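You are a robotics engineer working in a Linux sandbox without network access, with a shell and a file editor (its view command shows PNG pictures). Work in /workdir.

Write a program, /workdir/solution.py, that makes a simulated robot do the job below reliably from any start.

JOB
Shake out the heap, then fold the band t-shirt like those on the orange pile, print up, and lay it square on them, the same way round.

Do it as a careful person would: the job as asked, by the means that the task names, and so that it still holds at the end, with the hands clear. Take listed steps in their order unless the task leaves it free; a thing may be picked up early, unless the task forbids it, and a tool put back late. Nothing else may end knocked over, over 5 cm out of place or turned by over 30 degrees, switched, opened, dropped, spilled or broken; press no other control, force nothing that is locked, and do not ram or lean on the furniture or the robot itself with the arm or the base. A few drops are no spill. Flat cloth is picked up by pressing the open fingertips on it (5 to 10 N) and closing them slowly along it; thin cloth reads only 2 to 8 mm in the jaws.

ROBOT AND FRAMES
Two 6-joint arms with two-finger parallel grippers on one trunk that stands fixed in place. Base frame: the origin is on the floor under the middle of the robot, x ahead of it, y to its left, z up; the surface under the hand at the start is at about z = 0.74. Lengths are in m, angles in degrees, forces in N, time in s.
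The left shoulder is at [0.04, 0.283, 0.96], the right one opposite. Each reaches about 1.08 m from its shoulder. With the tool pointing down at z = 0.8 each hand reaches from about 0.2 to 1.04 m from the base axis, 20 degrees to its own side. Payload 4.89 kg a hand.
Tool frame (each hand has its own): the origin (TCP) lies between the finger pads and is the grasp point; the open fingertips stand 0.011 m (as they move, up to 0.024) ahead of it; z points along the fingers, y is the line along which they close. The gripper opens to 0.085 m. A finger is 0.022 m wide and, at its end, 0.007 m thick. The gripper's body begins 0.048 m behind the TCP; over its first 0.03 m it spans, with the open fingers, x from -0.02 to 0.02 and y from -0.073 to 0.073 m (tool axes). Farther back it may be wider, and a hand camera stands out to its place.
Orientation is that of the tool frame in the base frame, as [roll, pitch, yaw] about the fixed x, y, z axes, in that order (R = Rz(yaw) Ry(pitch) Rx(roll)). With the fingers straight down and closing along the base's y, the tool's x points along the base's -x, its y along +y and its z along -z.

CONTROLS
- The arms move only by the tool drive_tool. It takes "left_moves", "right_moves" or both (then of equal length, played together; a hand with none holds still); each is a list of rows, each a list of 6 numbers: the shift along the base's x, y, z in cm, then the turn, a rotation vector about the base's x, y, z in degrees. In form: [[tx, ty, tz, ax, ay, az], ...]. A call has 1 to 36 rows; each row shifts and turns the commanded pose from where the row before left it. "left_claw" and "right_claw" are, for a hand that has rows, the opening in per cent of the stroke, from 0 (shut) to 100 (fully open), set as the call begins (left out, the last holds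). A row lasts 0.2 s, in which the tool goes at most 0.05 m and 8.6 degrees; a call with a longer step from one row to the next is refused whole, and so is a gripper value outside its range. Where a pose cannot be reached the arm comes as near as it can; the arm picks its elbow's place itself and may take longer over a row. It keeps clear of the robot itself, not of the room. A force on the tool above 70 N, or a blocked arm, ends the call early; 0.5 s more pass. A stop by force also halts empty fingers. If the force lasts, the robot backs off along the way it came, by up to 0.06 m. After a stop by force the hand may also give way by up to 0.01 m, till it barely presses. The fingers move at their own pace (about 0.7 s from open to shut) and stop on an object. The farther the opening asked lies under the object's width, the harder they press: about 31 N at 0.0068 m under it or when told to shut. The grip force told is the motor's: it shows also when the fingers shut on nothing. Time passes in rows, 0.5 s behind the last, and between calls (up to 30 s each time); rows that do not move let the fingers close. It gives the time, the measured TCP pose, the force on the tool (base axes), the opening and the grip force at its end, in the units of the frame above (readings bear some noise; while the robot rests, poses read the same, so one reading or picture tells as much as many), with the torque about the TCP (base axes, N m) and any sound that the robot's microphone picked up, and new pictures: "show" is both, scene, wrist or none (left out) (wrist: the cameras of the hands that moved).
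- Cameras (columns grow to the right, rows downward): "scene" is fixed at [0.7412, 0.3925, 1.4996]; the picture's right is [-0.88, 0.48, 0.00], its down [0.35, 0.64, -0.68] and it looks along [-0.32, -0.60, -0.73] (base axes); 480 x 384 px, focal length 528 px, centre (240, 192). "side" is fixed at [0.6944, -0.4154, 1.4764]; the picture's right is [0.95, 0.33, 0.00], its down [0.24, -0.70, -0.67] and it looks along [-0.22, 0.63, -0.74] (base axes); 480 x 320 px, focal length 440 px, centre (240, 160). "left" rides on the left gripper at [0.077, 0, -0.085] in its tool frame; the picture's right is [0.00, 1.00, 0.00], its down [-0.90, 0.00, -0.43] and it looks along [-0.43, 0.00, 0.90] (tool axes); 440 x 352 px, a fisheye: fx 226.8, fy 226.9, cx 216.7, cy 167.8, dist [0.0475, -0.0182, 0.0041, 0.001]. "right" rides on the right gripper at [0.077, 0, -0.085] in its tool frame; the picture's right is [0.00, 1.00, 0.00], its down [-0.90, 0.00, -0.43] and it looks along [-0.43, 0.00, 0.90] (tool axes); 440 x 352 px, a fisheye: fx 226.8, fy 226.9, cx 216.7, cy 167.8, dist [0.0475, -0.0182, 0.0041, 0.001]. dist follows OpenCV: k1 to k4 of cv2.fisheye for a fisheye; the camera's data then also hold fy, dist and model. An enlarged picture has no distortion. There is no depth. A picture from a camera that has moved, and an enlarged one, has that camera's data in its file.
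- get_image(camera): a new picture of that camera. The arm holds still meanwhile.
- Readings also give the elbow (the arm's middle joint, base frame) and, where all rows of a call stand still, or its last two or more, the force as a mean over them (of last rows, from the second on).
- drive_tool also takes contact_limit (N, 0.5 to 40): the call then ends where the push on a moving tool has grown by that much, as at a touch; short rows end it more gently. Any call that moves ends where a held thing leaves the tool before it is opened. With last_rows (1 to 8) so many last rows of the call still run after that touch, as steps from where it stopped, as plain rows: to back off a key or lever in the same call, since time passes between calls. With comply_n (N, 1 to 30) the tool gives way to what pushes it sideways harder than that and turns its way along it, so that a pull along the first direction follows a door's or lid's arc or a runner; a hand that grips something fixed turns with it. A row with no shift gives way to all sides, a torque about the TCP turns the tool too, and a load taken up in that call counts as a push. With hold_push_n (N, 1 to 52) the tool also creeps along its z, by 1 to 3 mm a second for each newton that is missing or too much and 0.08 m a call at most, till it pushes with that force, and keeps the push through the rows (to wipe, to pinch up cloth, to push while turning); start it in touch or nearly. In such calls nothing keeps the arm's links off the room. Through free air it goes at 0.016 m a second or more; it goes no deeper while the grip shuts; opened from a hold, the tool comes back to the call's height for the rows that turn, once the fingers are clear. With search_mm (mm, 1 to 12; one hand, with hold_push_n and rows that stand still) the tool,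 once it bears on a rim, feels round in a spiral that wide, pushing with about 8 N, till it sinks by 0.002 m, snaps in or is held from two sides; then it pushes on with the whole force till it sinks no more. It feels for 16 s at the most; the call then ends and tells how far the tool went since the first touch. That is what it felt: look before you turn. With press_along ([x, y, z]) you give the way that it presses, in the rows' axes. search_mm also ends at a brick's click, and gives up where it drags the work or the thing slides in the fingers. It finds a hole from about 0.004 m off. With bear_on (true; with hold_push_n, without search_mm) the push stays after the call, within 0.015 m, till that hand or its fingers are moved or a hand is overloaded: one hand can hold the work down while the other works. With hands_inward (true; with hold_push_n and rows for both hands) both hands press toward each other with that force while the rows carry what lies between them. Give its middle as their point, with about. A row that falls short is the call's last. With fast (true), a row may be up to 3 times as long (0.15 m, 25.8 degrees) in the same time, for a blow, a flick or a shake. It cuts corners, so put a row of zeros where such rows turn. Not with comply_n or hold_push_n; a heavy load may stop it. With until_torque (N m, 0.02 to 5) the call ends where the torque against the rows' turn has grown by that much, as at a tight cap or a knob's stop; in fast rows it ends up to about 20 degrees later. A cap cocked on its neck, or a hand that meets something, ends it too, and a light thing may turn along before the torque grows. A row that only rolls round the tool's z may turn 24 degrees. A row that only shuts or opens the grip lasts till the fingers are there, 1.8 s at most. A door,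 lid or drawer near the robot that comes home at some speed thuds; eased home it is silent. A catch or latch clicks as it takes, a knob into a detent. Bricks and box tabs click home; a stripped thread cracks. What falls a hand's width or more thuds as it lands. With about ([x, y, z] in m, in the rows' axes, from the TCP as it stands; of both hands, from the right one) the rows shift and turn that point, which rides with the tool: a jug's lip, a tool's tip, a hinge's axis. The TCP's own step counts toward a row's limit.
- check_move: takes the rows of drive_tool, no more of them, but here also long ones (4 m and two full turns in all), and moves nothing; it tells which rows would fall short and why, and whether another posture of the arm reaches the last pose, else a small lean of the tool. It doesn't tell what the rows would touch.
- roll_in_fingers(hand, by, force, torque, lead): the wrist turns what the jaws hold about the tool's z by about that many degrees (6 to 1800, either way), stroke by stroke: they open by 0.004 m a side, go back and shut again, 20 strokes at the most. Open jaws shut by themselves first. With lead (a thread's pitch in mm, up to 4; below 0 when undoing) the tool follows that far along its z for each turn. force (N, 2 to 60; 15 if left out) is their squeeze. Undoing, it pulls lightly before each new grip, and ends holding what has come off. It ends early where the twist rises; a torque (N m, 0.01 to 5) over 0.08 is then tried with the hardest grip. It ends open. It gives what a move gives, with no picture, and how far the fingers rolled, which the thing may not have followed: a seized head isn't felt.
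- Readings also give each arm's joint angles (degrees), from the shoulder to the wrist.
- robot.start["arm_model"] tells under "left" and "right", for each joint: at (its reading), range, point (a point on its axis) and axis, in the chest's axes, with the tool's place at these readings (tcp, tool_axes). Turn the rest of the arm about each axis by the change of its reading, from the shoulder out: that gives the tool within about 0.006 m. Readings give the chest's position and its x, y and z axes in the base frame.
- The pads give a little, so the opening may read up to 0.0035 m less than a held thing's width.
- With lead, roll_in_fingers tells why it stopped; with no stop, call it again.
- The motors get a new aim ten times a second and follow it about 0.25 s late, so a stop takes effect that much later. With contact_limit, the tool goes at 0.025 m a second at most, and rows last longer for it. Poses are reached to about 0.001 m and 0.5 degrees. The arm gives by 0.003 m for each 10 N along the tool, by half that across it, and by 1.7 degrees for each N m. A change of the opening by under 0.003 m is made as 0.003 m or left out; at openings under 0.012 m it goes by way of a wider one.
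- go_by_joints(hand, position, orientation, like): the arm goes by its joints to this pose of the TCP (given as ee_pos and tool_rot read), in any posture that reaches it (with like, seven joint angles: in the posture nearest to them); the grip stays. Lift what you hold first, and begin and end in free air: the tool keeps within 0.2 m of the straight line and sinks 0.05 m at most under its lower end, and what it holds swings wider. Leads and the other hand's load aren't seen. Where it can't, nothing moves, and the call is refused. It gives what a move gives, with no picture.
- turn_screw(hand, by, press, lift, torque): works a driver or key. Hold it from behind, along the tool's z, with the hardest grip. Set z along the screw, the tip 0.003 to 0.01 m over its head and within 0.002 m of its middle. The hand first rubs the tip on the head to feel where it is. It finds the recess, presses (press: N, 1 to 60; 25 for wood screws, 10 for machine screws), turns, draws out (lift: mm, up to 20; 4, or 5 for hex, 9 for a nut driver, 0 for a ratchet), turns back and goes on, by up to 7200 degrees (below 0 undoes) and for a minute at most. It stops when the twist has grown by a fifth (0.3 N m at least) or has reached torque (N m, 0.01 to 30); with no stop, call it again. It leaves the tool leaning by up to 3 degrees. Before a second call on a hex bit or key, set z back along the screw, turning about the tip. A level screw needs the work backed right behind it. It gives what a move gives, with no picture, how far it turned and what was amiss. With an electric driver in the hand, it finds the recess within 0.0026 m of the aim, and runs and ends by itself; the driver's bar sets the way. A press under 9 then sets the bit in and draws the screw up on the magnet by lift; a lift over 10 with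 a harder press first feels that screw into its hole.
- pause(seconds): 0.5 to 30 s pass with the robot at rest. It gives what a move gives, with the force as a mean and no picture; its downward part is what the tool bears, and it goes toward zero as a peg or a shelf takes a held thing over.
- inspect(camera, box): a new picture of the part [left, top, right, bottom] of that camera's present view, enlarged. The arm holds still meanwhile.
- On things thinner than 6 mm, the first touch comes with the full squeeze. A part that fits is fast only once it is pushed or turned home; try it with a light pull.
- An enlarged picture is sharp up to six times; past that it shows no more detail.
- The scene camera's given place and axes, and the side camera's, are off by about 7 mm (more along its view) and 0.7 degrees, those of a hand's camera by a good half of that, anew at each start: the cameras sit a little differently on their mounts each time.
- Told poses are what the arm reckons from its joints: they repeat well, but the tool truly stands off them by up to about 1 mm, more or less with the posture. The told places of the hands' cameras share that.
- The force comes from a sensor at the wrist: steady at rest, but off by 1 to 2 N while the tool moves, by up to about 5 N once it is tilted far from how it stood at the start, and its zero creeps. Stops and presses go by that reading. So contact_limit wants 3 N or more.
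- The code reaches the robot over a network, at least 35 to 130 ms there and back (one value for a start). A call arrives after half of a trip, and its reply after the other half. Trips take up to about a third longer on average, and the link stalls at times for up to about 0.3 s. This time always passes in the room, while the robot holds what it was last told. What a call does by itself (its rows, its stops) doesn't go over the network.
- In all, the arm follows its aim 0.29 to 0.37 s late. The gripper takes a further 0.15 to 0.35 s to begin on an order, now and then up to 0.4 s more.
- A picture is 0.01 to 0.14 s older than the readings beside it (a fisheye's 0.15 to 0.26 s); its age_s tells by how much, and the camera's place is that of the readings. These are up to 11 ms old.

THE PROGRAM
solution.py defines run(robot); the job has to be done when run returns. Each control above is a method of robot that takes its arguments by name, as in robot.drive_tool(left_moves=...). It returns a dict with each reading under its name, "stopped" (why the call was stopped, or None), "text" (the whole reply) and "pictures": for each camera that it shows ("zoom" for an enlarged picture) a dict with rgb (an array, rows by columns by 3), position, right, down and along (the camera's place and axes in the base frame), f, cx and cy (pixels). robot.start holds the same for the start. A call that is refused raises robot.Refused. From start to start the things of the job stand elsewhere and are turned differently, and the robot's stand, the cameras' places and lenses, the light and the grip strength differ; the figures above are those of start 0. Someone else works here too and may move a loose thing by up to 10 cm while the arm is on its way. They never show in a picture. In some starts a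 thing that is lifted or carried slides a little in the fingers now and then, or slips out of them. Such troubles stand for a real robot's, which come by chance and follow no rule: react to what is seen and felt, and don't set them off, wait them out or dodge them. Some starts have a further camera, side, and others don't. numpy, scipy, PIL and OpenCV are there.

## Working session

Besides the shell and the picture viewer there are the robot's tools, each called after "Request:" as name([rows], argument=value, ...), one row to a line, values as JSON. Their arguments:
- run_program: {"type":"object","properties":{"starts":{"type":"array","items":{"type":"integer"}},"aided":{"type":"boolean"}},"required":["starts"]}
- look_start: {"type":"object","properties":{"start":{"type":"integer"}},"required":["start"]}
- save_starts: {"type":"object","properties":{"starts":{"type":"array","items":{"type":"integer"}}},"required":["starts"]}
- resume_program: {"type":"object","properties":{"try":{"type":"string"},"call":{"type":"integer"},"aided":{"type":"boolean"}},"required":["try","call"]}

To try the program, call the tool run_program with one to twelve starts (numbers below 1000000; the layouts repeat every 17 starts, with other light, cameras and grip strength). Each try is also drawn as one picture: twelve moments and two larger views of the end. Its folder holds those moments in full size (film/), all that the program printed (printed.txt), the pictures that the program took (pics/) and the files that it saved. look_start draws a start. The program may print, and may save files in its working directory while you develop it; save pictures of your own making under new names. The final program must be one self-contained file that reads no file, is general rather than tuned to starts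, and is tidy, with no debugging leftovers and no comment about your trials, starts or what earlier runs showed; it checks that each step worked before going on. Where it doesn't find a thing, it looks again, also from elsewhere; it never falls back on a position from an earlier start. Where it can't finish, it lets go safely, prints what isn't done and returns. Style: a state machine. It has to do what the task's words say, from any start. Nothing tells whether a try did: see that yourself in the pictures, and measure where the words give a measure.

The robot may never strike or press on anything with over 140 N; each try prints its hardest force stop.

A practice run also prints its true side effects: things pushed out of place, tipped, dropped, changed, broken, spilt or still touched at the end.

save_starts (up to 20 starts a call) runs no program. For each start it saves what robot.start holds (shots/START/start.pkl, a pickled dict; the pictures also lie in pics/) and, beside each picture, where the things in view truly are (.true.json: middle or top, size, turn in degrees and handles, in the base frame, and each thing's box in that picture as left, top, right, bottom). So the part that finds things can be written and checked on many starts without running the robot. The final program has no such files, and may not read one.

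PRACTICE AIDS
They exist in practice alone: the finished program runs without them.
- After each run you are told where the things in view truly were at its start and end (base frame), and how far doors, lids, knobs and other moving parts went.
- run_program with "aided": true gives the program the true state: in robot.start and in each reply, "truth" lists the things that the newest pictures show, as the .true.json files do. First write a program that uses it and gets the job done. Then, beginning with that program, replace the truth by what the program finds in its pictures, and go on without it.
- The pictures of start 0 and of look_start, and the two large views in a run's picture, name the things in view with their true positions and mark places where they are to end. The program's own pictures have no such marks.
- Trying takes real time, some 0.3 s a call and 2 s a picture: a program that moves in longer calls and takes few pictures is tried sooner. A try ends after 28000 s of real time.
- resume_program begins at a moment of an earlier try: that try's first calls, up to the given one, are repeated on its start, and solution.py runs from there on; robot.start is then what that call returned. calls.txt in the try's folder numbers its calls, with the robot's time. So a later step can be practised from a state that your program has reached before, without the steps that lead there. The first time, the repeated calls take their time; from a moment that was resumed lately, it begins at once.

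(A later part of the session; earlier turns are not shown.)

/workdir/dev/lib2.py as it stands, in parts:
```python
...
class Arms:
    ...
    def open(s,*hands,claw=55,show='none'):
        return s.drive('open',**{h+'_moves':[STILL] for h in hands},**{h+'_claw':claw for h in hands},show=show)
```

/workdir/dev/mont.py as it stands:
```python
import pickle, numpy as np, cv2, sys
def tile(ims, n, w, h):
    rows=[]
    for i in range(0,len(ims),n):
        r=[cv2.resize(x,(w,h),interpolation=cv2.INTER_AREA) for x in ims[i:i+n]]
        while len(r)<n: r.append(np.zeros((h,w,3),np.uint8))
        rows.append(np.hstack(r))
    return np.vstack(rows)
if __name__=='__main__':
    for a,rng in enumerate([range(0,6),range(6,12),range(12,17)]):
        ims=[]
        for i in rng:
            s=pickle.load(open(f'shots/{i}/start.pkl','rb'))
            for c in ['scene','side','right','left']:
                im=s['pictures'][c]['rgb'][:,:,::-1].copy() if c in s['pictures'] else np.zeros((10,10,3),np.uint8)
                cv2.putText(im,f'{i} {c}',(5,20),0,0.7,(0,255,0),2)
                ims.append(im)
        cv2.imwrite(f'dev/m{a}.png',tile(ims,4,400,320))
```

```bash
cd /workdir && cat runs/016_start0/printed.txt | head -30; grep -n -A60 'fetch_pile' runs/016_start0/log.txt | cut -c1-330 | head -80; cat dev/ms.sh; ls dev
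```

```text
final [-0.157 -0.156] [0.235 0.168] [ 0.011 -0.003] 0.0088 [0.473 0.591] -17.8
98:[45] fetch_pile/move_pile/push_pile n5 clk 105.5 (+2.0) real 2 | r [0.451, -0.6197, 1.1428] F[-0.4, -0.6, -0.5] op 0.0853 ff 0.1 
99:[46] fetch_pile/move_pile/push_pile n5 clk 107.2 (+1.7) real 1 | l [0.5305, 0.7713, 0.924] F[-0.6, 0.2, -0.9] op 0.0853 ff 0.2 
100:[47] fetch_pile/move_pile/push_pile n4 clk 108.8 (+1.6) real 1 | l [0.5273, 0.762, 0.7573] F[-0.1, -0.2, -0.2] op 0.0853 ff 0.1 
101:[48] fetch_pile/move_pile/push_pile n9 clk 111.3 (+2.5) real 3 | l [0.5, 0.6766, 0.757] F[-0.9, 0.1, -0.1] op 0.0853 ff 0.1 
102:[49] fetch_pile/move_pile/push_pile n2 clk 113.3 (+2.0) real 2 | l [0.5094, 0.7056, 0.9434] F[-1.0, -0.2, -0.6] op 0.0853 ff 0.1 
103:[50] fetch_pile/move_pile/swing_pile n10 clk 116.2 (+2.9) real 2 | l [0.5069, 0.6943, 0.9162] F[-0.6, 0.0, 0.1] op 0.0853 ff 0.1 | r [0.3062, 0.1486, 0.9039] F[0.0, -1.3, -1.3] op 0.0853 ff 0.1 
104:[51] fetch_pile/move_pile/swing_pile n13 clk 119.5 (+3.3) real 3 | l [0.4968, 0.6623, 0.7567] F[0.1, 0.5, 0.1] op 0.0853 ff 0.1 | r [0.4022, 0.3677, 0.7561] F[0.4, -2.7, 1.4] op 0.0853 ff 0.4 
105:[52] fetch_pile/move_pile/swing_pile/squeeze_and_carry n27 clk 125.7 (+6.2) real 12 | l [0.8302, 0.1761, 0.7559] F[-0.2, 0.1, 0.3] op 0.0853 ff 0.0 | r [0.52, 0.2262, 0.7558] F[-1.6, 0.7, -0.6] op 0.0853 ff 0.3 
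106:[53] fetch_pile/move_pile/swing_pile n17 clk 129.8 (+4.1) real 3 | l [0.8615, 0.1789, 0.9171] F[-0.2, -0.1, -0.1] op 0.0853 ff 0.1 | r [0.374, 0.0478, 0.9045] F[0.0, -1.2, -2.1] op 0.0853 ff 0.0 
107-[54] carry n6 clk 131.8 (+2.0) real 4 | l [0.6328, -0.0056, 1.2234] F[-0.2, 0.4, -0.2] op 0.0853 ff 0.0 | r [0.3952, -0.183, 0.925] F[-0.3, -0.8, -1.7] op 0.0853 ff 0.1 
108-      T {'centre': [0.635, -0.191, 0.753], 'corners': [[0.506, -0.352, 0.755], [0.747, -0.382, 0.754], [0.782, -0.062, 0.762], [0.507, -0.027, 0.764]], 'top_z': 0.789, 'own_corners': [[0.676, -0.338, 0.742], [0.597, -0.298, 0.749], [0.654, -0.195, 0.745], [0.597, -0.243, 0.756]], 'lies_open': 0.29, 'neck': [0.611, -0.38, 0.7
109-   * pack -93.1 0.349 0.292 0.878 [ 0.167 -0.011] 0.0084
110-   * pile [0.671 0.208] -92.6 0.348 0.272
111-[55] carry/dbg inspect
112-      T {'centre': [0.635, -0.191, 0.753], 'corners': [[0.506, -0.352, 0.755], [0.747, -0.382, 0.754], [0.782, -0.062, 0.762], [0.507, -0.027, 0.764]], 'top_z': 0.789, 'own_corners': [[0.676, -0.338, 0.742], [0.597, -0.298, 0.749], [0.654, -0.195, 0.745], [0.597, -0.243, 0.756]], 'lies_open': 0.29, 'neck': [0.611, -0.38, 0.7
113-[56] carry/pinch_end n4 clk 133.4 (+1.6) real 2 | l [0.7572, -0.0678, 0.9651] F[-0.3, 0.0, -0.3] op 0.0473 ff 0.1 | r [0.3907, -0.148, 0.9054] F[-0.5, -0.6, -2.0] op 0.0473 ff 0.0 
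114-[57] carry/pinch_end/pinch n2 clk 134.7 (+1.3) real 3 | l [0.7577, -0.0675, 0.8344] F[-0.4, -0.4, 0.3] op 0.0473 ff 0.0 | r [0.5238, -0.0426, 0.8356] F[0.0, -1.0, -1.9] op 0.0473 ff 0.1 
115-      T {'centre': [0.635, -0.191, 0.753], 'corners': [[0.506, -0.352, 0.755], [0.747, -0.382, 0.754], [0.782, -0.062, 0.762], [0.507, -0.027, 0.764]], 'top_z': 0.789, 'own_corners': [[0.676, -0.338, 0.742], [0.597, -0.298, 0.749], [0.654, -0.195, 0.745], [0.597, -0.243, 0.756]], 'lies_open': 0.29, 'neck': [0.611, -0.38, 0.7
116-      P {'name': 'folded band t-shirt', 'centre': [0.675, 0.207, 0.769], 'size': [0.286, 0.372, 0.02], 'yaw': 178.0, 'tilt': 0, 'foot_top_z': [0.76, 0.779]}
117-      P {'name': 'folded band t-shirt', 'centre': [0.672, 0.194, 0.749], 'size': [0.286, 0.372, 0.02], 'yaw': 177.0, 'tilt': 0, 'foot_top_z': [0.736, 0.762]}
118-   * changed 0.001
119-   * changed 0.0
120-[58] carry/pinch_end/pinch n4 clk 136.2 (+1.5) real 17 | l [0.7579, -0.0703, 0.7695] F[-0.7, -1.1, 9.9] op 0.0483 ff 2.7 | r [0.5251, -0.0434, 0.7708] F[-0.6, -1.8, 6.9] op 0.0481 ff 1.5 
121-[59] carry/pinch_end/pinch/claws n1 clk 139.2 (+3.0) real 66 | l [0.759, -0.0697, 0.7728] F[-0.4, 0.1, 16.0] op 0.0076 ff 11.7 | r [0.5261, -0.0442, 0.773] F[2.9, -2.2, 12.1] op 0.0088 ff 19.2 
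122-[60] carry check_move every row is in reach
123-[61] carry n17 clk 143.6 (+4.4) real 88 | l [0.7905, 0.3261, 0.8263] F[-0.3, -0.3, 0.1] op 0.0063 ff 7.4 | r [0.5594, 0.3451, 0.8291] F[0.0, -1.6, -2.1] op 0.0084 ff 17.9 
124-[62] carry/withdraw/release/claws n1 clk 144.9 (+1.3) real 21 | l [0.7905, 0.3259, 0.8264] F[-0.2, -0.4, 0.1] op 0.0256 ff 0.0 | r [0.5595, 0.3449, 0.8291] F[-0.1, -0.9, -2.4] op 0.0252 ff 0.1 
125-[63] carry/withdraw n3 clk 146.3 (+1.4) real 19 | l [0.793, 0.3763, 0.8516] F[-0.5, -0.4, -0.1] op 0.0256 ff 0.1 | r [0.5617, 0.3948, 0.8538] F[0.1, -0.9, -1.8] op 0.0252 ff 0.0 
126-[64] carry/withdraw n3 clk 147.7 (+1.4) real 1 | l [0.7935, 0.3759, 0.9513] F[-0.5, 0.0, 0.4] op 0.0256 ff 0.1 | r [0.4569, 0.2255, 0.8959] F[-0.2, -0.9, -2.4] op 0.0252 ff 0.1 
127-[65] check n5 clk 149.4 (+1.7) real 4 | l [0.6575, 0.2081, 1.1928] F[-0.7, -0.1, -0.6] op 0.0853 ff 0.0 | r [0.3681, -0.0998, 0.926] F[0.0, -1.0, -1.7] op 0.0848 ff 0.1 
128-      T {'centre': [0.654, 0.207, 0.79], 'corners': [[0.507, 0.052, 0.77], [0.771, 0.027, 0.793], [0.822, 0.335, 0.799], [0.54, 0.372, 0.8]], 'top_z': 0.821, 'own_corners': [[0.692, 0.052, 0.793], [0.605, 0.093, 0.788], [0.671, 0.192, 0.785], [0.615, 0.153, 0.8]], 'lies_open': 0.3, 'neck': [0.619, 0.02, 0.776]}
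129-      P {'name': 'folded band t-shirt', 'centre': [0.675, 0.207, 0.769], 'size': [0.286, 0.372, 0.02], 'yaw': 178.0, 'tilt': 0, 'foot_top_z': [0.76, 0.779]}
130-      P {'name': 'folded band t-shirt', 'centre': [0.672, 0.194, 0.749], 'size': [0.286, 0.372, 0.02], 'yaw': 177.0, 'tilt': 0, 'foot_top_z': [0.736, 0.762]}
131-   * laid [0.671 0.208] -92.6
132-[66] check/dbg inspect
133-      T {'centre': [0.654, 0.207, 0.79], 'corners': [[0.507, 0.052, 0.77], [0.771, 0.027, 0.793], [0.822, 0.335, 0.799], [0.54, 0.372, 0.8]], 'top_z': 0.821, 'own_corners': [[0.692, 0.052, 0.793], [0.605, 0.093, 0.788], [0.671, 0.192, 0.785], [0.615, 0.153, 0.8]], 'lies_open': 0.3, 'neck': [0.619, 0.02, 0.776]}
134-      P {'name': 'folded band t-shirt', 'centre': [0.675, 0.207, 0.769], 'size': [0.286, 0.372, 0.02], 'yaw': 178.0, 'tilt': 0, 'foot_top_z': [0.76, 0.779]}
135-      P {'name': 'folded band t-shirt', 'centre': [0.672, 0.194, 0.749], 'size': [0.286, 0.372, 0.02], 'yaw': 177.0, 'tilt': 0, 'foot_top_z': [0.736, 0.762]}
136-[67] tidy/return_pile/swing_pile n4 clk 151.0 (+1.6) real 1 | l [0.858, 0.1988, 0.9168] F[-0.1, 0.1, 0.3] op 0.0853 ff 0.0 | r [0.3689, 0.0416, 0.9063] F[0.4, -1.3, -2.0] op 0.0848 ff 0.0 
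137-[68] tidy/return_pile/swing_pile n16 clk 155.1 (+4.1) real 27 | l [0.8259, 0.2005, 0.7576] F[3.7, -1.5, 1.4] op 0.0853 ff 1.2 | r [0.5165, 0.2138, 0.7572] F[-1.2, -0.3, -0.5] op 0.0848 ff 0.2 
138-[69] tidy/return_pile/swing_pile/squeeze_and_carry n26 clk 161.0 (+5.9) real 160 | l [0.4925, 0.6676, 0.7571] F[0.4, -0.4, -0.5] op 0.0853 ff 0.1 | r [0.4054, 0.3612, 0.7575] F[0.2, -2.4, -0.1] op 0.0853 ff 1.1 
139-[70] tidy/return_pile/swing_pile n13 clk 164.4 (+3.4) real 17 | l [0.5058, 0.6947, 0.9162] F[0.0, -0.3, -0.1] op 0.0853 ff 0.0 | r [0.3057, 0.1486, 0.9055] F[0.2, -1.1, -1.7] op 0.0848 ff 0.1 
140-[71] tidy/return_pile/push_pile n8 clk 166.7 (+2.3) real 2 | r [0.4497, -0.6192, 1.1431] F[-0.1, -0.8, -0.2] op 0.0848 ff 0.1 
141-[72] tidy/return_pile/push_pile n5 clk 168.4 (+1.7) real 2 | l [0.3889, 0.3352, 0.9235] F[-0.1, -0.4, 0.6] op 0.0853 ff 0.0 
142-[73] tidy/return_pile/push_pile n4 clk 170.1 (+1.7) real 2 | l [0.3924, 0.344, 0.7569] F[0.5, 0.3, 0.8] op 0.0853 ff 0.1 
143-[74] tidy/return_pile/push_pile n9 clk 172.6 (+2.5) real 35 | l [0.4209, 0.4301, 0.7571] F[0.0, 0.1, 0.4] op 0.0853 ff 0.0 
144-[75] tidy/return_pile/push_pile n2 clk 173.7 (+1.1) real 6 | l [0.4111, 0.4009, 0.9436] F[-1.0, -0.5, 0.1] op 0.0853 ff 0.0 
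145-[76] tidy n1 clk 174.6 (+0.9) real 1 | r [0.4499, -0.6197, 1.1428] F[-0.2, -0.6, -0.5] op 0.0848 ff 0.1 
146-[77] tidy n5 clk 176.4 (+1.8) real 3 | l [0.4604, 0.5954, 1.1925] F[-0.1, -0.2, 0.3] op 0.0853 ff 0.1 
147-      T {'centre': [0.491, 0.575, 0.79], 'corners': [[0.298, 0.521, 0.797], [0.587, 0.382, 0.77], [0.7, 0.623, 0.791], [0.429, 0.776, 0.799]], 'top_z': 0.82, 'own_corners': [[0.649, 0.559, 0.792], [0.579, 0.49, 0.788], [0.51, 0.586, 0.785], [0.527, 0.52, 0.8]], 'lies_open': 0.3, 'neck': [0.655, 0.478, 0.78]}
148-      P {'name': 'folded band t-shirt', 'centre': [0.498, 0.591, 0.769], 'size': [0.286, 0.372, 0.02], 'yaw': -110.0, 'tilt': 0, 'foot_top_z': [0.76, 0.779]}
149-   * final [-0.157 -0.156] [0.235 0.168] [ 0.011 -0.003] 0.0088 [0.473 0.591] -17.8
150-[78] tidy/dbg inspect
151-      T {'centre': [0.491, 0.575, 0.79], 'corners': [[0.298, 0.521, 0.797], [0.587, 0.382, 0.77], [0.7, 0.623, 0.791], [0.429, 0.776, 0.799]], 'top_z': 0.82, 'own_corners': [[0.649, 0.559, 0.792], [0.579, 0.49, 0.788], [0.51, 0.586, 0.785], [0.527, 0.52, 0.8]], 'lies_open': 0.3, 'neck': [0.655, 0.478, 0.78]}
152-      P {'name': 'folded band t-shirt', 'centre': [0.498, 0.591, 0.769], 'size': [0.286, 0.372, 0.02], 'yaw': -110.0, 'tilt': 0, 'foot_top_z': [0.76, 0.779]}
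cd /workdir/dev; python mock2.py "$@" 2>&1 | python -c "
import sys,re
for l in sys.stdin:
    m=re.search(r'GAP (-?[\d.]+)',l)
    if 'clock' in l or 'place' in l or 'Error' in l or 'line' in l or 'TROUBLE' in l or 'LOW' in l or 'FAR' in l or (m and float(m[1])<0.038): print(l.rstrip()[:150])
"
build.sh
c1.py
clr.py
dry.py
e1.py
e2.py
e3.py
e4.py
f1.py
g1.py
g2.py
g3.py
g4.py
g5.py
geo.py
hook.py
k1.py
k2.py
lib0.py
lib1.py
lib2.py
log.txt
m.py
m0.png
m1.png
m2.png
m4.py
mock.py
mock2.py
mont.py
ms.sh
o.py
o2.py
p1.py
p2.py
p3.py
p4.py
r1.py
sel.py
t1.py
tab.py
top.png
tr.py
v.png
var.py
z.py
z2.py
```

```bash
cd /workdir && cat dev/z2.py dev/z.py dev/f1.py dev/dry.py; for s in 0 2 4 5 6 7 8 9 10 12 15; do echo == $s; grep -E 'fold_length|shift|widths|\* pack' runs/016_start$s/log.txt | grep -v -E 'check_move|fetch|pile' | sed -E 's/clk [0-9.]+ \(\+[0-9.]+\) real [0-9]+//; s/fold_length\///' | grep -E 'claws|shift|widths|pack|fold_length n' | cut -c1-220; done
```

```text
import sys,cv2,numpy as np,glob,re
from geo import *
from mont import tile
# z2.py out ncols run idx half res starts : strip zoom (idx) and pack zoom (idx+1), with the planned strip axis drawn
out=sys.argv[1]; n=int(sys.argv[2]); run=sys.argv[3]; ims=[]
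for k in map(int,sys.argv[4:]):
    t=open(f'runs/{run}_start{k}/log.txt').read(); fs=sorted(glob.glob(f'runs/{run}_start{k}/pics/*_zoom.png'))
    m=re.search(r'shift ([\d.]+) lead.*strip \[ *([-\d.]+) +([-\d.]+) *\] ([-\d.]+)',t)
    if not m: continue
    sh,x,y,a=map(float,m.groups()); d=np.array([np.cos(np.radians(a)),np.sin(np.radians(a))]); l=np.array([-d[1],d[0]]); o=np.array([x,y]); res=0.0016
    j=t[:m.start()].count('dbg inspect')-1; row=[]
    for f,s0,s1,sft,z in ((fs[j],0.03,-0.72,0,0.75),(fs[j+1],-0.3,-0.73,sh,0.757)):
        c=load(f); S,A=np.meshgrid(np.arange(s0,s1,-res),np.arange(-0.18,0.18,res)); P=o+(S+sft)[...,None]*d+A[...,None]*l
        u,v,ok=project(c,np.dstack([P,np.full(S.shape,z)])); im=cv2.remap(c['rgb'],u.astype('f'),v.astype('f'),cv2.INTER_CUBIC)[...,::-1].copy()
        for b in (-0.135,0,0.135):
            for s in np.arange(0,-0.7,-0.3445/4): cv2.circle(im,(int((s0-s)/res),int((b+0.18)/res)),1,(0,255,0),-1)
        row.append(im)
    im=np.hstack(row); cv2.putText(im,f'{k}',(3,14),0,0.5,(0,255,255),1); ims.append(im)
cv2.imwrite(out,tile(ims,n,ims[0].shape[1],ims[0].shape[0]))
import sys,cv2,numpy as np,glob,re
from geo import *
from mont import tile
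# z.py out ncols run tag half res starts... : zoom picture taken after the dbg line with this tag, centred on the orange thing nearest the picture's middle
out=sys.argv[1]; n=int(sys.argv[2]); run=sys.argv[3]; tags=sys.argv[4].split(','); half,res=map(float,sys.argv[5:7]); ims=[]
for tag in tags:
  for k in map(int,sys.argv[7:]):
    L=open(f'runs/{run}_start{k}/log.txt').read().split('\n'); fs=sorted(glob.glob(f'runs/{run}_start{k}/pics/*_zoom.png')); j=-1; f=None
    for i,l in enumerate(L):
        if 'inspect' in l and l.startswith('['):
            j+=1
            if re.search(tag,L[i-1]): f=fs[j]
    if f is None: continue
    c=load(f); z=0.79 if tag in('laid','final') else 0.755; p=c['position']+c['along']*(z-c['position'][2])/c['along'][2]
    im=ortho(c,p[0],p[1],half,res,z,0); o=np.uint8((im[...,2]>1.8*im[...,0].astype(float)+10)&(im[...,1]>1.2*im[...,0].astype(float)))
    cs=cv2.findContours(o,0,1)[0]
    if cs:
        x,y,w,h=cv2.boundingRect(max(cs,key=cv2.contourArea)); p[0]+=half-(y+h/2)*res; p[1]+=half-(x+w/2)*res
    im=ortho(c,p[0],p[1],half,res,z)
    cv2.putText(im,f'{k} {tag}',(30,24),0,0.5,(0,255,255),1); ims.append(im)
cv2.imwrite(out,tile(ims,n,ims[0].shape[1],ims[0].shape[0]))
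import sys,ast,numpy as np,math,re
# f1.py run tag starts : the shirt in the top slab's frame, from the truth logged last before the tag line
run,tag=sys.argv[1:3]
for k in sys.argv[3:]:
    T=P=None; best=None
    for l in open(f'runs/{run}_start{k}/log.txt'):
        if l.startswith('      T '): T=ast.literal_eval(l[8:])
        if l.startswith('      P '):
            p=ast.literal_eval(l[8:])
            if p['centre'][2]>0.76: P=p
        if l.startswith('   * '+tag): best=(T,P)
    if not best: print(k,'-'); continue
    T,P=best; a=math.radians(P['yaw']+90); A=np.array([[math.cos(a),math.sin(a)],[-math.sin(a),math.cos(a)]]); loc=lambda p:(np.array(p)[...,:2]-P['centre'][:2])@A.T*1000
    C=loc(T['corners']); o=[C[np.argmax(C@d)] for d in ((-1,1),(-1,-1),(1,1),(1,-1))]
    ang=math.degrees(math.atan2(*(o[2]+o[3]-o[0]-o[1])[::-1])); f=lambda p:'(%4d,%4d)'%tuple(p)
    print(f"{k:>3} mid{f(loc(T['centre']))} crease L{f(o[0])} R{f(o[1])} open L{f(o[2])} R{f(o[3])} neck{f(loc(T['neck']))} hem{f(loc(T['own_corners'][0]))}{f(loc(T['own_corners'][1]))} turn {ang:.0f} top {T['top_z']}")

DV={0:(8,4),4:(16,4),9:(8,1),15:(16,1),3:(12,4),11:(24,4),5:(12,1),12:(16,4)}
def run(robot):
    y=robot.start['left_ee_pos'][1]; k=min(LAY,key=lambda k:abs(LAY[k]-y)); DEV['robot']=Spy(robot)
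    globals().update(zip(('SQUEEZE','CLAMP_TILT'),DV[k])); job=Job(DEV['robot']); job.survey(); arms=job.arms
    def rep(t):
        job.look(job.shirt); p=job.pile; dbg(t,p.origin.round(3),round(p.angle,1),round(p.length,3),round(p.width,3),say=True)
    rep('first')
    T=job.table; X,Y=T.origin; cy=max(0.42-np.sqrt(1.01**2-(X+0.24)**2)+0.335,Y+0.08)
    job.pack=Box(Frame((X+0.19,cy-0.172),-90).world(np.array([[1,1],[1,-1],[-1,-1],[-1,1]])*[0.172,0.138]),-T.left); job.measure_pack=lambda:0
    try:
        job.fetch_pile(); dbg('goal',job.pile.origin.round(3),round(job.pile.angle,1),say=True,scene=True); rep('swung')
        job.return_pile(); rep('back')
    except Trouble as t: dbg('TROUBLE',t,say=True)
== 0
   * widths [0.256, 0.262, 0.275, 0.269, 0.265, 0.263, 0.251]
   * shift 0.04 lead 0.04 height 0.12 strip [0.667 0.302] 85.4
[37] pinch_end/pinch/claws n1  | l [0.7735, 0.253, 0.7679] F[-1.4, -2.5, 8.2] op 0.0027 ff 7.5 | r [0.5504, 0.2789, 0.7695] F[0.8, -1.1, 5.0] op 0.0048 ff 20.0 
[39] fold_length n20  | l [0.7224, -0.3166, 0.7934] F[-0.2, -0.2, 1.6] op 0.0023 ff 7.1 | r [0.5001, -0.3058, 0.7886] F[0.5, -0.5, -1.5] op 0.0044 ff 19.4 
[40] withdraw/release/claws n1  | l [0.7224, -0.3165, 0.7934] F[-0.1, -0.1, 1.0] op 0.0256 ff 0.0 | r [0.5001, -0.3056, 0.7887] F[0.0, -1.0, -1.5] op 0.0256 ff 0.1 
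   * pack -96.7 0.353 0.295 0.893 [ 0.16  -0.004] 0.0082
   * pack -93.1 0.349 0.292 0.878 [ 0.167 -0.011] 0.0084
== 2
   * widths [0.258, 0.256, 0.253, 0.256, 0.25, 0.25, 0.24]
   * shift 0.18 lead 0.18 height 0.12 strip [0.712 0.217] 87.3
[37] pinch_end/pinch/claws n1  | l [0.8131, 0.1693, 0.7686] F[0.8, -1.1, 8.3] op 0.004 ff 26.0 | r [0.5948, 0.1892, 0.7699] F[0.5, -1.3, 6.5] op 0.004 ff 26.3 
[39] fold_length n22  | l [0.7881, -0.256, 0.7933] F[-1.8, 1.0, 0.7] op 0.0027 ff 25.9 | r [0.572, -0.2492, 0.7897] F[1.3, 0.7, 1.3] op 0.004 ff 25.9 
[40] withdraw/release/claws n1  | l [0.7881, -0.2557, 0.7932] F[-0.8, 0.5, 0.2] op 0.0256 ff 0.0 | r [0.5721, -0.2491, 0.7897] F[0.4, 0.1, -0.1] op 0.026 ff 0.0 
   * pack -94.2 0.339 0.267 0.91 [ 0.148 -0.006] 0.0095
   * pack -94.1 0.338 0.266 0.903 [ 0.148 -0.008] 0.0097
== 4
   * widths [0.273, 0.28, 0.273, 0.267, 0.267, 0.267, 0.261]
   * shift 0.1 lead 0.1 height 0.12 strip [0.639 0.246] 87.9
[37] pinch_end/pinch/claws n1  | l [0.7493, 0.2048, 0.7676] F[-1.6, 0.2, 6.4] op 0.0033 ff 23.4 | r [0.5126, 0.2094, 0.7688] F[1.3, -1.3, 7.4] op 0.0033 ff 24.1 
[39] fold_length n21  | l [0.7258, -0.3117, 0.795] F[-2.4, 0.8, -0.3] op 0.0033 ff 23.9 | r [0.4909, -0.2943, 0.7896] F[1.8, 0.9, 2.3] op 0.0033 ff 24.0 
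[40] withdraw/release/claws n1  | l [0.7254, -0.3114, 0.7949] F[-0.7, 0.0, -0.5] op 0.0252 ff 0.0 | r [0.4904, -0.2942, 0.7885] F[0.4, 0.5, 1.5] op 0.0252 ff 0.1 
   * pack -94.8 0.353 0.298 0.917 [0.154 0.003] 0.0092
   * pack -95.2 0.34 0.293 0.916 [0.153 0.003] 0.0089
== 5
   * widths [0.259, 0.262, 0.275, 0.272, 0.269, 0.268, 0.257]
   * shift 0.25 lead 0.25 height 0.12 strip [0.724 0.168] 85.4
[37] pinch_end/pinch/claws n1  | l [0.8323, 0.1201, 0.7683] F[-1.1, -0.1, 7.2] op 0.0044 ff 24.9 | r [0.6072, 0.1511, 0.7693] F[1.7, -2.7, 5.2] op 0.0029 ff 25.1 
[39] fold_length n24  | l [0.7983, -0.2426, 0.7929] F[-0.5, 1.8, 0.4] op 0.004 ff 25.0 | r [0.5725, -0.2375, 0.7901] F[2.6, 0.0, 0.6] op 0.0029 ff 25.0 
[40] withdraw/release/claws n1  | l [0.7985, -0.2431, 0.7928] F[1.0, 1.0, 0.1] op 0.026 ff 0.1 | r [0.5724, -0.2377, 0.7891] F[0.4, -0.4, 0.9] op 0.026 ff 0.0 
   * pack -96.1 0.347 0.298 0.894 [ 0.148 -0.019] 0.0091
   * pack -96.2 0.344 0.3 0.888 [ 0.151 -0.02 ] 0.0092
== 6
   * widths [0.28, 0.286, 0.277, 0.268, 0.267, 0.265, 0.258]
   * shift 0.27 lead 0.27 height 0.12 strip [0.755 0.191] 87.6
[37] pinch_end/pinch/claws n1  | l [0.8654, 0.1497, 0.7677] F[-0.3, -1.8, 6.0] op 0.004 ff 7.0 | r [0.623, 0.155, 0.7687] F[0.8, -2.1, 5.9] op 0.0036 ff 23.1 
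[39] fold_length n24  | l [0.8444, -0.1993, 0.7938] F[-1.1, 1.3, -0.1] op 0.0032 ff 6.3 | r [0.6062, -0.1777, 0.7889] F[0.9, -1.0, 0.9] op 0.0036 ff 24.1 
[40] withdraw/release/claws n1  | l [0.8443, -0.1993, 0.7938] F[-0.1, 0.5, -0.5] op 0.0252 ff 0.0 | r [0.606, -0.1775, 0.7888] F[-0.1, -1.4, 0.6] op 0.0256 ff 0.0 
   * pack -94.6 0.344 0.295 0.912 [0.142 0.005] 0.0096
   * pack -94.9 0.334 0.292 0.919 [0.145 0.003] 0.0092
== 7
   * widths [0.252, 0.255, 0.258, 0.258, 0.252, 0.249, 0.234]
   * shift 0.03 lead 0.03 height 0.12 strip [0.651 0.395] 88.2
[37] pinch_end/pinch/claws n1  | l [0.7668, 0.3538, 0.768] F[0.8, -0.6, 8.1] op 0.004 ff 7.7 | r [0.5435, 0.3677, 0.7683] F[0.3, -2.0, 5.4] op 0.0036 ff 32.7 
[39] fold_length n20  | l [0.7472, -0.2338, 0.7917] F[0.1, 1.6, 0.5] op 0.0036 ff 4.6 | r [0.5215, -0.2339, 0.7885] F[0.5, 0.0, 1.3] op 0.0036 ff 33.4 
[40] withdraw/release/claws n1  | l [0.7477, -0.2344, 0.7899] F[0.7, 0.1, 0.1] op 0.0256 ff 0.0 | r [0.5217, -0.2339, 0.7884] F[-0.4, -0.8, 0.4] op 0.0256 ff 0.0 
   * pack -90.0 0.33 0.273 0.886 [ 0.143 -0.002] 0.009
   * pack -90.0 0.333 0.276 0.894 [ 0.149 -0.001] 0.0087
== 8
   * widths [0.258, 0.261, 0.261, 0.264, 0.264, 0.261, 0.24]
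   * shift 0.05 lead 0.05 height 0.12 strip [0.69  0.354] 89.5
[40] pinch_end/pinch/claws n1  | l [0.7987, 0.3179, 0.7678] F[-0.3, -1.1, 7.9] op 0.0 ff 16.7 | r [0.5777, 0.3206, 0.7688] F[3.6, 1.0, 6.4] op 0.0036 ff 19.9 
[43] pinch_end/pinch/claws n1  | l [0.7964, 0.3114, 0.769] F[0.6, -2.7, 12.1] op 0.0028 ff 20.0 
[45] fold_length n20  | l [0.7884, -0.2532, 0.7925] F[0.5, 1.8, -0.5] op 0.0024 ff 19.2 | r [0.5697, -0.2451, 0.7894] F[3.1, 1.9, 3.0] op 0.0036 ff 19.8 
[46] withdraw/release/claws n1  | l [0.7894, -0.2538, 0.7928] F[1.3, 1.2, -1.2] op 0.0252 ff 0.0 | r [0.5703, -0.2457, 0.7897] F[2.9, 1.5, 3.0] op 0.0256 ff 0.1 
   * pack -90.0 0.321 0.285 0.902 [0.141 0.001] 0.0085
   * pack -90.0 0.333 0.288 0.887 [0.15 0.  ] 0.0084
== 9
   * widths [0.27, 0.267, 0.267, 0.261, 0.255, 0.258, 0.246]
   * shift 0.12 lead 0.12 height 0.12 strip [0.643 0.238] 89.5
[40] pinch_end/pinch/claws n1  | l [0.7527, 0.1982, 0.7678] F[0.4, -1.1, 6.6] op 0.004 ff 20.6 | r [0.5229, 0.1996, 0.7698] F[1.5, 1.3, 6.1] op 0.0035 ff 21.1 
[42] fold_length n21  | l [0.7446, -0.2967, 0.7948] F[-2.0, -0.3, 1.3] op 0.004 ff 20.4 | r [0.5154, -0.2885, 0.7895] F[2.0, 1.7, -0.2] op 0.0035 ff 21.1 
[43] withdraw/release/claws n1  | l [0.7447, -0.2951, 0.7934] F[0.6, -1.2, 0.6] op 0.026 ff 0.1 | r [0.5152, -0.2884, 0.7892] F[0.7, 1.2, -0.4] op 0.0255 ff 0.1 
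   * pack -94.8 0.345 0.284 0.926 [ 0.151 -0.   ] 0.0088
== 10
   * widths [0.264, 0.264, 0.261, 0.264, 0.267, 0.265, 0.258]
   * shift 0.03 lead 0.03 height 0.12 strip [0.7   0.385] 87.9
[37] pinch_end/pinch/claws n1  | l [0.8078, 0.3363, 0.7681] F[-0.3, -1.1, 7.9] op 0.0029 ff 7.9 | r [0.5844, 0.3561, 0.7698] F[1.2, -1.7, 6.3] op 0.0036 ff 33.1 
[39] fold_length n20  | l [0.7836, -0.2362, 0.7925] F[-2.8, 0.5, 0.3] op 0.0021 ff 6.9 | r [0.559, -0.2335, 0.7886] F[1.0, -0.4, 0.8] op 0.0032 ff 34.0 
[40] withdraw/release/claws n1  | l [0.7836, -0.2363, 0.7924] F[-1.8, -0.2, 0.1] op 0.0253 ff 0.0 | r [0.5591, -0.2335, 0.7886] F[-0.6, -0.9, -0.2] op 0.0253 ff 0.0 
   * pack -90.7 0.332 0.283 0.917 [ 0.131 -0.004] 0.0095
   * pack -90.0 0.324 0.276 0.933 [ 0.133 -0.005] 0.0094
== 12
   * widths [0.258, 0.264, 0.267, 0.27, 0.27, 0.261, 0.261]
   * shift 0.03 lead 0.03 height 0.12 strip [0.706 0.432] 88.2
[40] pinch_end/pinch/claws n1  | l [0.8177, 0.3938, 0.7683] F[-0.4, -2.1, 9.3] op 0.0042 ff 3.9 | r [0.5914, 0.4036, 0.7701] F[0.1, 0.0, 3.2] op 0.0049 ff 20.5 
[42] fold_length n20  | l [0.7964, -0.2029, 0.7914] F[-0.2, 1.7, 0.7] op 0.0019 ff 20.6 | r [0.5702, -0.1952, 0.7905] F[-0.2, 1.4, 0.4] op 0.0049 ff 21.0 
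[43] withdraw/release/claws n1  | l [0.7964, -0.2028, 0.7915] F[0.3, 1.3, 0.6] op 0.0255 ff 0.1 | r [0.5701, -0.1951, 0.7905] F[-0.7, 0.9, 0.0] op 0.0255 ff 0.2 
   * pack -90.8 0.336 0.279 0.923 [0.14  0.003] 0.0088
   * pack -90.0 0.336 0.285 0.909 [0.143 0.   ] 0.0087
== 15
   * widths [0.271, 0.274, 0.271, 0.274, 0.269, 0.265, 0.25]
   * shift 0.1 lead 0.1 height 0.12 strip [0.669 0.268] 85.7
[37] pinch_end/pinch/claws n1  | l [0.7863, 0.2244, 0.7689] F[-0.7, -0.2, 10.5] op 0.0036 ff 20.9 | r [0.5443, 0.2409, 0.769] F[1.1, -0.2, 4.4] op 0.0027 ff 20.7 
[39] fold_length n21  | l [0.7421, -0.2964, 0.7942] F[-0.5, 0.8, -0.2] op 0.0027 ff 20.3 | r [0.5018, -0.2763, 0.7903] F[1.5, 0.5, 1.6] op 0.0032 ff 20.7 
[40] withdraw/release/claws n1  | l [0.7421, -0.2966, 0.7938] F[-0.2, 0.4, -0.4] op 0.0257 ff 0.0 | r [0.5019, -0.2759, 0.7899] F[0.4, 0.0, 1.5] op 0.026 ff 0.0 
   * pack -98.1 0.336 0.294 0.929 [ 0.144 -0.001] 0.0092
   * pack -97.7 0.334 0.296 0.922 [ 0.147 -0.001] 0.0093
```

```bash
cd /workdir && python dev/z2.py /tmp/a.png 4 016 4 5 7 8 10 12 2 6 && python -c "
from PIL import Image; print(Image.open('/tmp/a.png').size)"
```

```text
(2952, 450)
```

```bash
cd /workdir && python dev/z2.py /tmp/a.png 2 016 4 5 7 8 10 12 2 6
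```

```text
(no output)
```

View /tmp/a.png

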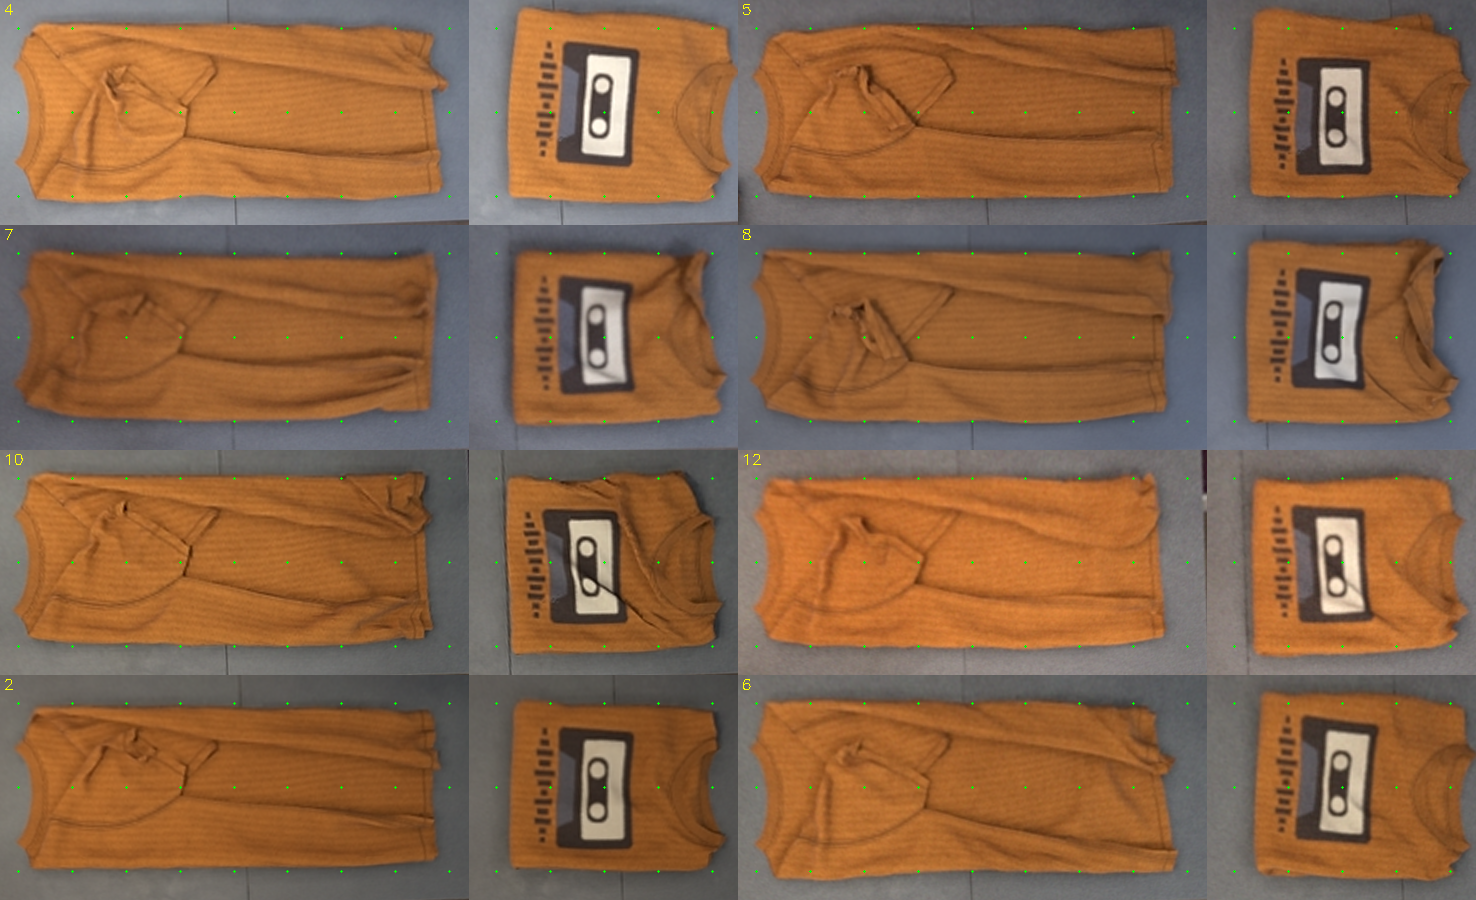

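```bash
cd /workdir && python dev/z.py /tmp/a.png 4 016 laid 0.23 0.0012 0 2 4 5 6 7 8 10 12 15 && python dev/f1.py 016 laid 0 2 4 5 6 7 8 10 12 15; grep -h -o "lies_open': [0-9.]*" runs/016_start4/log.txt | uniq; for s in 0 2 4 5 6 7 8 10 12; do echo $s; grep '^      P' runs/016_start$s/log.txt | sed -n '1,2p;$p' | cut -c1-150; done
```

```text
  0 mid(   0, -20) crease L(-133, 142) R(-160,-140) open L( 176, 102) R( 160,-162) neck( 188, -49) hem( 154,  22)( 116, -65) turn -6 top 0.821
  2 mid(  -6,  -4) crease L(-148, 126) R(-158,-123) open L( 149, 109) R( 154,-137) neck( 157, -28) hem( 137,   1)( 136, -46) turn -3 top 0.82
  4 mid(   0,   1) crease L(-159, 137) R(-137,-145) open L( 165, 138) R( 169,-141) neck( 179,  -4) hem( 139,  32)( 153, -73) turn 0 top 0.816
  5 mid( -10, -12) crease L(-164, 129) R(-163,-145) open L( 142, 129) R( 154,-166) neck( 164, -45) hem( 134,  23)( 132, -56) turn -2 top 0.815
  6 mid(  -2,   0) crease L(-153, 129) R(-137,-141) open L( 162, 120) R( 161,-147) neck( 168, -21) hem( 149,  30)( 162,-125) turn -2 top 0.821
  7 mid( -16,   0) crease L(-161, 130) R(-164,-128) open L( 156, 123) R( 144,-132) neck( 148, -10) hem( 154,  21)( 123, -60) turn -1 top 0.82
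  8 mid( -11,   5) crease L(-167, 136) R(-164,-128) open L( 139, 144) R( 144,-151) neck( 160, -21) hem( 133,  26)( 132, -39) turn -1 top 0.816
 10 mid(   0,  -1) crease L(-147, 125) R(-148,-131) open L( 168, 129) R( 166,-139) neck( 173, -21) hem( 160,  47)( 155, -78) turn -0 top 0.832
 12 mid( -14,   0) crease L(-165, 120) R(-157,-135) open L( 141, 137) R( 158,-130) neck( 161,  -8) hem( 143,  44)( 139, -84) turn 2 top 0.816
 15 mid(  -9,  -3) crease L(-159, 132) R(-156,-137) open L( 152, 127) R( 146,-149) neck( 162, -13) hem( 151,  25)( 137, -44) turn -2 top 0.817
lies_open': 0.12
lies_open': 0.19
lies_open': 0.46
lies_open': 0.72
lies_open': 0.52
lies_open': 0.29
0
      P {'name': 'folded band t-shirt', 'centre': [0.483, 0.584, 0.769], 'size': [0.286, 0.372, 0.02], 'yaw': -107.0, 'tilt': 0, 'foot_top_z': [0.76, 
      P {'name': 'folded band t-shirt', 'centre': [0.497, 0.593, 0.749], 'size': [0.286, 0.372, 0.02], 'yaw': -110.0, 'tilt': 0, 'foot_top_z': [0.736,
      P {'name': 'folded band t-shirt', 'centre': [0.498, 0.591, 0.769], 'size': [0.286, 0.372, 0.02], 'yaw': -110.0, 'tilt': 0, 'foot_top_z': [0.76, 
2
      P {'name': 'folded band t-shirt', 'centre': [0.479, 0.516, 0.769], 'size': [0.286, 0.372, 0.02], 'yaw': -89.0, 'tilt': 0, 'foot_top_z': [0.76, 0
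      P {'name': 'folded band t-shirt', 'centre': [0.496, 0.522, 0.749], 'size': [0.286, 0.372, 0.02], 'yaw': -91.0, 'tilt': 0, 'foot_top_z': [0.736, 
      P {'name': 'folded band t-shirt', 'centre': [0.487, 0.514, 0.749], 'size': [0.286, 0.372, 0.02], 'yaw': -90.0, 'tilt': 0, 'foot_top_z': [0.736, 
4
      P {'name': 'folded band t-shirt', 'centre': [0.452, 0.537, 0.769], 'size': [0.286, 0.372, 0.02], 'yaw': -80.0, 'tilt': 0, 'foot_top_z': [0.76, 0
      P {'name': 'folded band t-shirt', 'centre': [0.465, 0.551, 0.749], 'size': [0.286, 0.372, 0.02], 'yaw': -82.0, 'tilt': 0, 'foot_top_z': [0.736, 
      P {'name': 'folded band t-shirt', 'centre': [0.488, 0.556, 0.749], 'size': [0.286, 0.372, 0.02], 'yaw': -89.0, 'tilt': 0, 'foot_top_z': [0.736, 
5
      P {'name': 'folded band t-shirt', 'centre': [0.49, 0.363, 0.769], 'size': [0.286, 0.372, 0.02], 'yaw': -98.0, 'tilt': 0, 'foot_top_z': [0.76, 0.
      P {'name': 'folded band t-shirt', 'centre': [0.506, 0.363, 0.749], 'size': [0.286, 0.372, 0.02], 'yaw': -101.0, 'tilt': 0, 'foot_top_z': [0.736,
      P {'name': 'folded band t-shirt', 'centre': [0.506, 0.358, 0.749], 'size': [0.286, 0.372, 0.02], 'yaw': -99.0, 'tilt': 0, 'foot_top_z': [0.736, 
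6
      P {'name': 'folded band t-shirt', 'centre': [0.579, 0.554, 0.769], 'size': [0.286, 0.372, 0.02], 'yaw': -83.0, 'tilt': 0, 'foot_top_z': [0.76, 0
      P {'name': 'folded band t-shirt', 'centre': [0.594, 0.567, 0.749], 'size': [0.286, 0.372, 0.02], 'yaw': -85.0, 'tilt': 0, 'foot_top_z': [0.736, 
      P {'name': 'folded band t-shirt', 'centre': [0.586, 0.556, 0.749], 'size': [0.286, 0.372, 0.02], 'yaw': -82.0, 'tilt': 0, 'foot_top_z': [0.736, 
7
      P {'name': 'folded band t-shirt', 'centre': [0.469, 0.699, 0.769], 'size': [0.286, 0.372, 0.02], 'yaw': -105.0, 'tilt': 0, 'foot_top_z': [0.76, 
      P {'name': 'folded band t-shirt', 'centre': [0.483, 0.706, 0.749], 'size': [0.286, 0.372, 0.02], 'yaw': -108.0, 'tilt': 0, 'foot_top_z': [0.736,
      P {'name': 'folded band t-shirt', 'centre': [0.487, 0.693, 0.749], 'size': [0.286, 0.372, 0.02], 'yaw': -105.0, 'tilt': 0, 'foot_top_z': [0.736,
8
      P {'name': 'folded band t-shirt', 'centre': [0.501, 0.667, 0.769], 'size': [0.286, 0.372, 0.02], 'yaw': -94.0, 'tilt': 0, 'foot_top_z': [0.76, 0
      P {'name': 'folded band t-shirt', 'centre': [0.517, 0.664, 0.749], 'size': [0.286, 0.372, 0.02], 'yaw': -97.0, 'tilt': 0, 'foot_top_z': [0.736, 
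      P {'name': 'folded band t-shirt', 'centre': [0.53, 0.662, 0.749], 'size': [0.286, 0.372, 0.02], 'yaw': -95.0, 'tilt': 0, 'foot_top_z': [0.736, 0
10
      P {'name': 'folded band t-shirt', 'centre': [0.531, 0.651, 0.769], 'size': [0.286, 0.372, 0.02], 'yaw': -74.0, 'tilt': 0, 'foot_top_z': [0.76, 0
      P {'name': 'folded band t-shirt', 'centre': [0.543, 0.66, 0.749], 'size': [0.286, 0.372, 0.02], 'yaw': -76.0, 'tilt': 0, 'foot_top_z': [0.736, 0
      P {'name': 'folded band t-shirt', 'centre': [0.529, 0.652, 0.749], 'size': [0.286, 0.372, 0.02], 'yaw': -74.0, 'tilt': 0, 'foot_top_z': [0.736, 
12
      P {'name': 'folded band t-shirt', 'centre': [0.457, 0.669, 0.769], 'size': [0.286, 0.372, 0.02], 'yaw': -94.0, 'tilt': 0, 'foot_top_z': [0.76, 0
      P {'name': 'folded band t-shirt', 'centre': [0.473, 0.668, 0.749], 'size': [0.286, 0.372, 0.02], 'yaw': -96.0, 'tilt': 0, 'foot_top_z': [0.736, 
      P {'name': 'folded band t-shirt', 'centre': [0.48, 0.67, 0.749], 'size': [0.286, 0.372, 0.02], 'yaw': -93.0, 'tilt': 0, 'foot_top_z': [0.736, 0.
```

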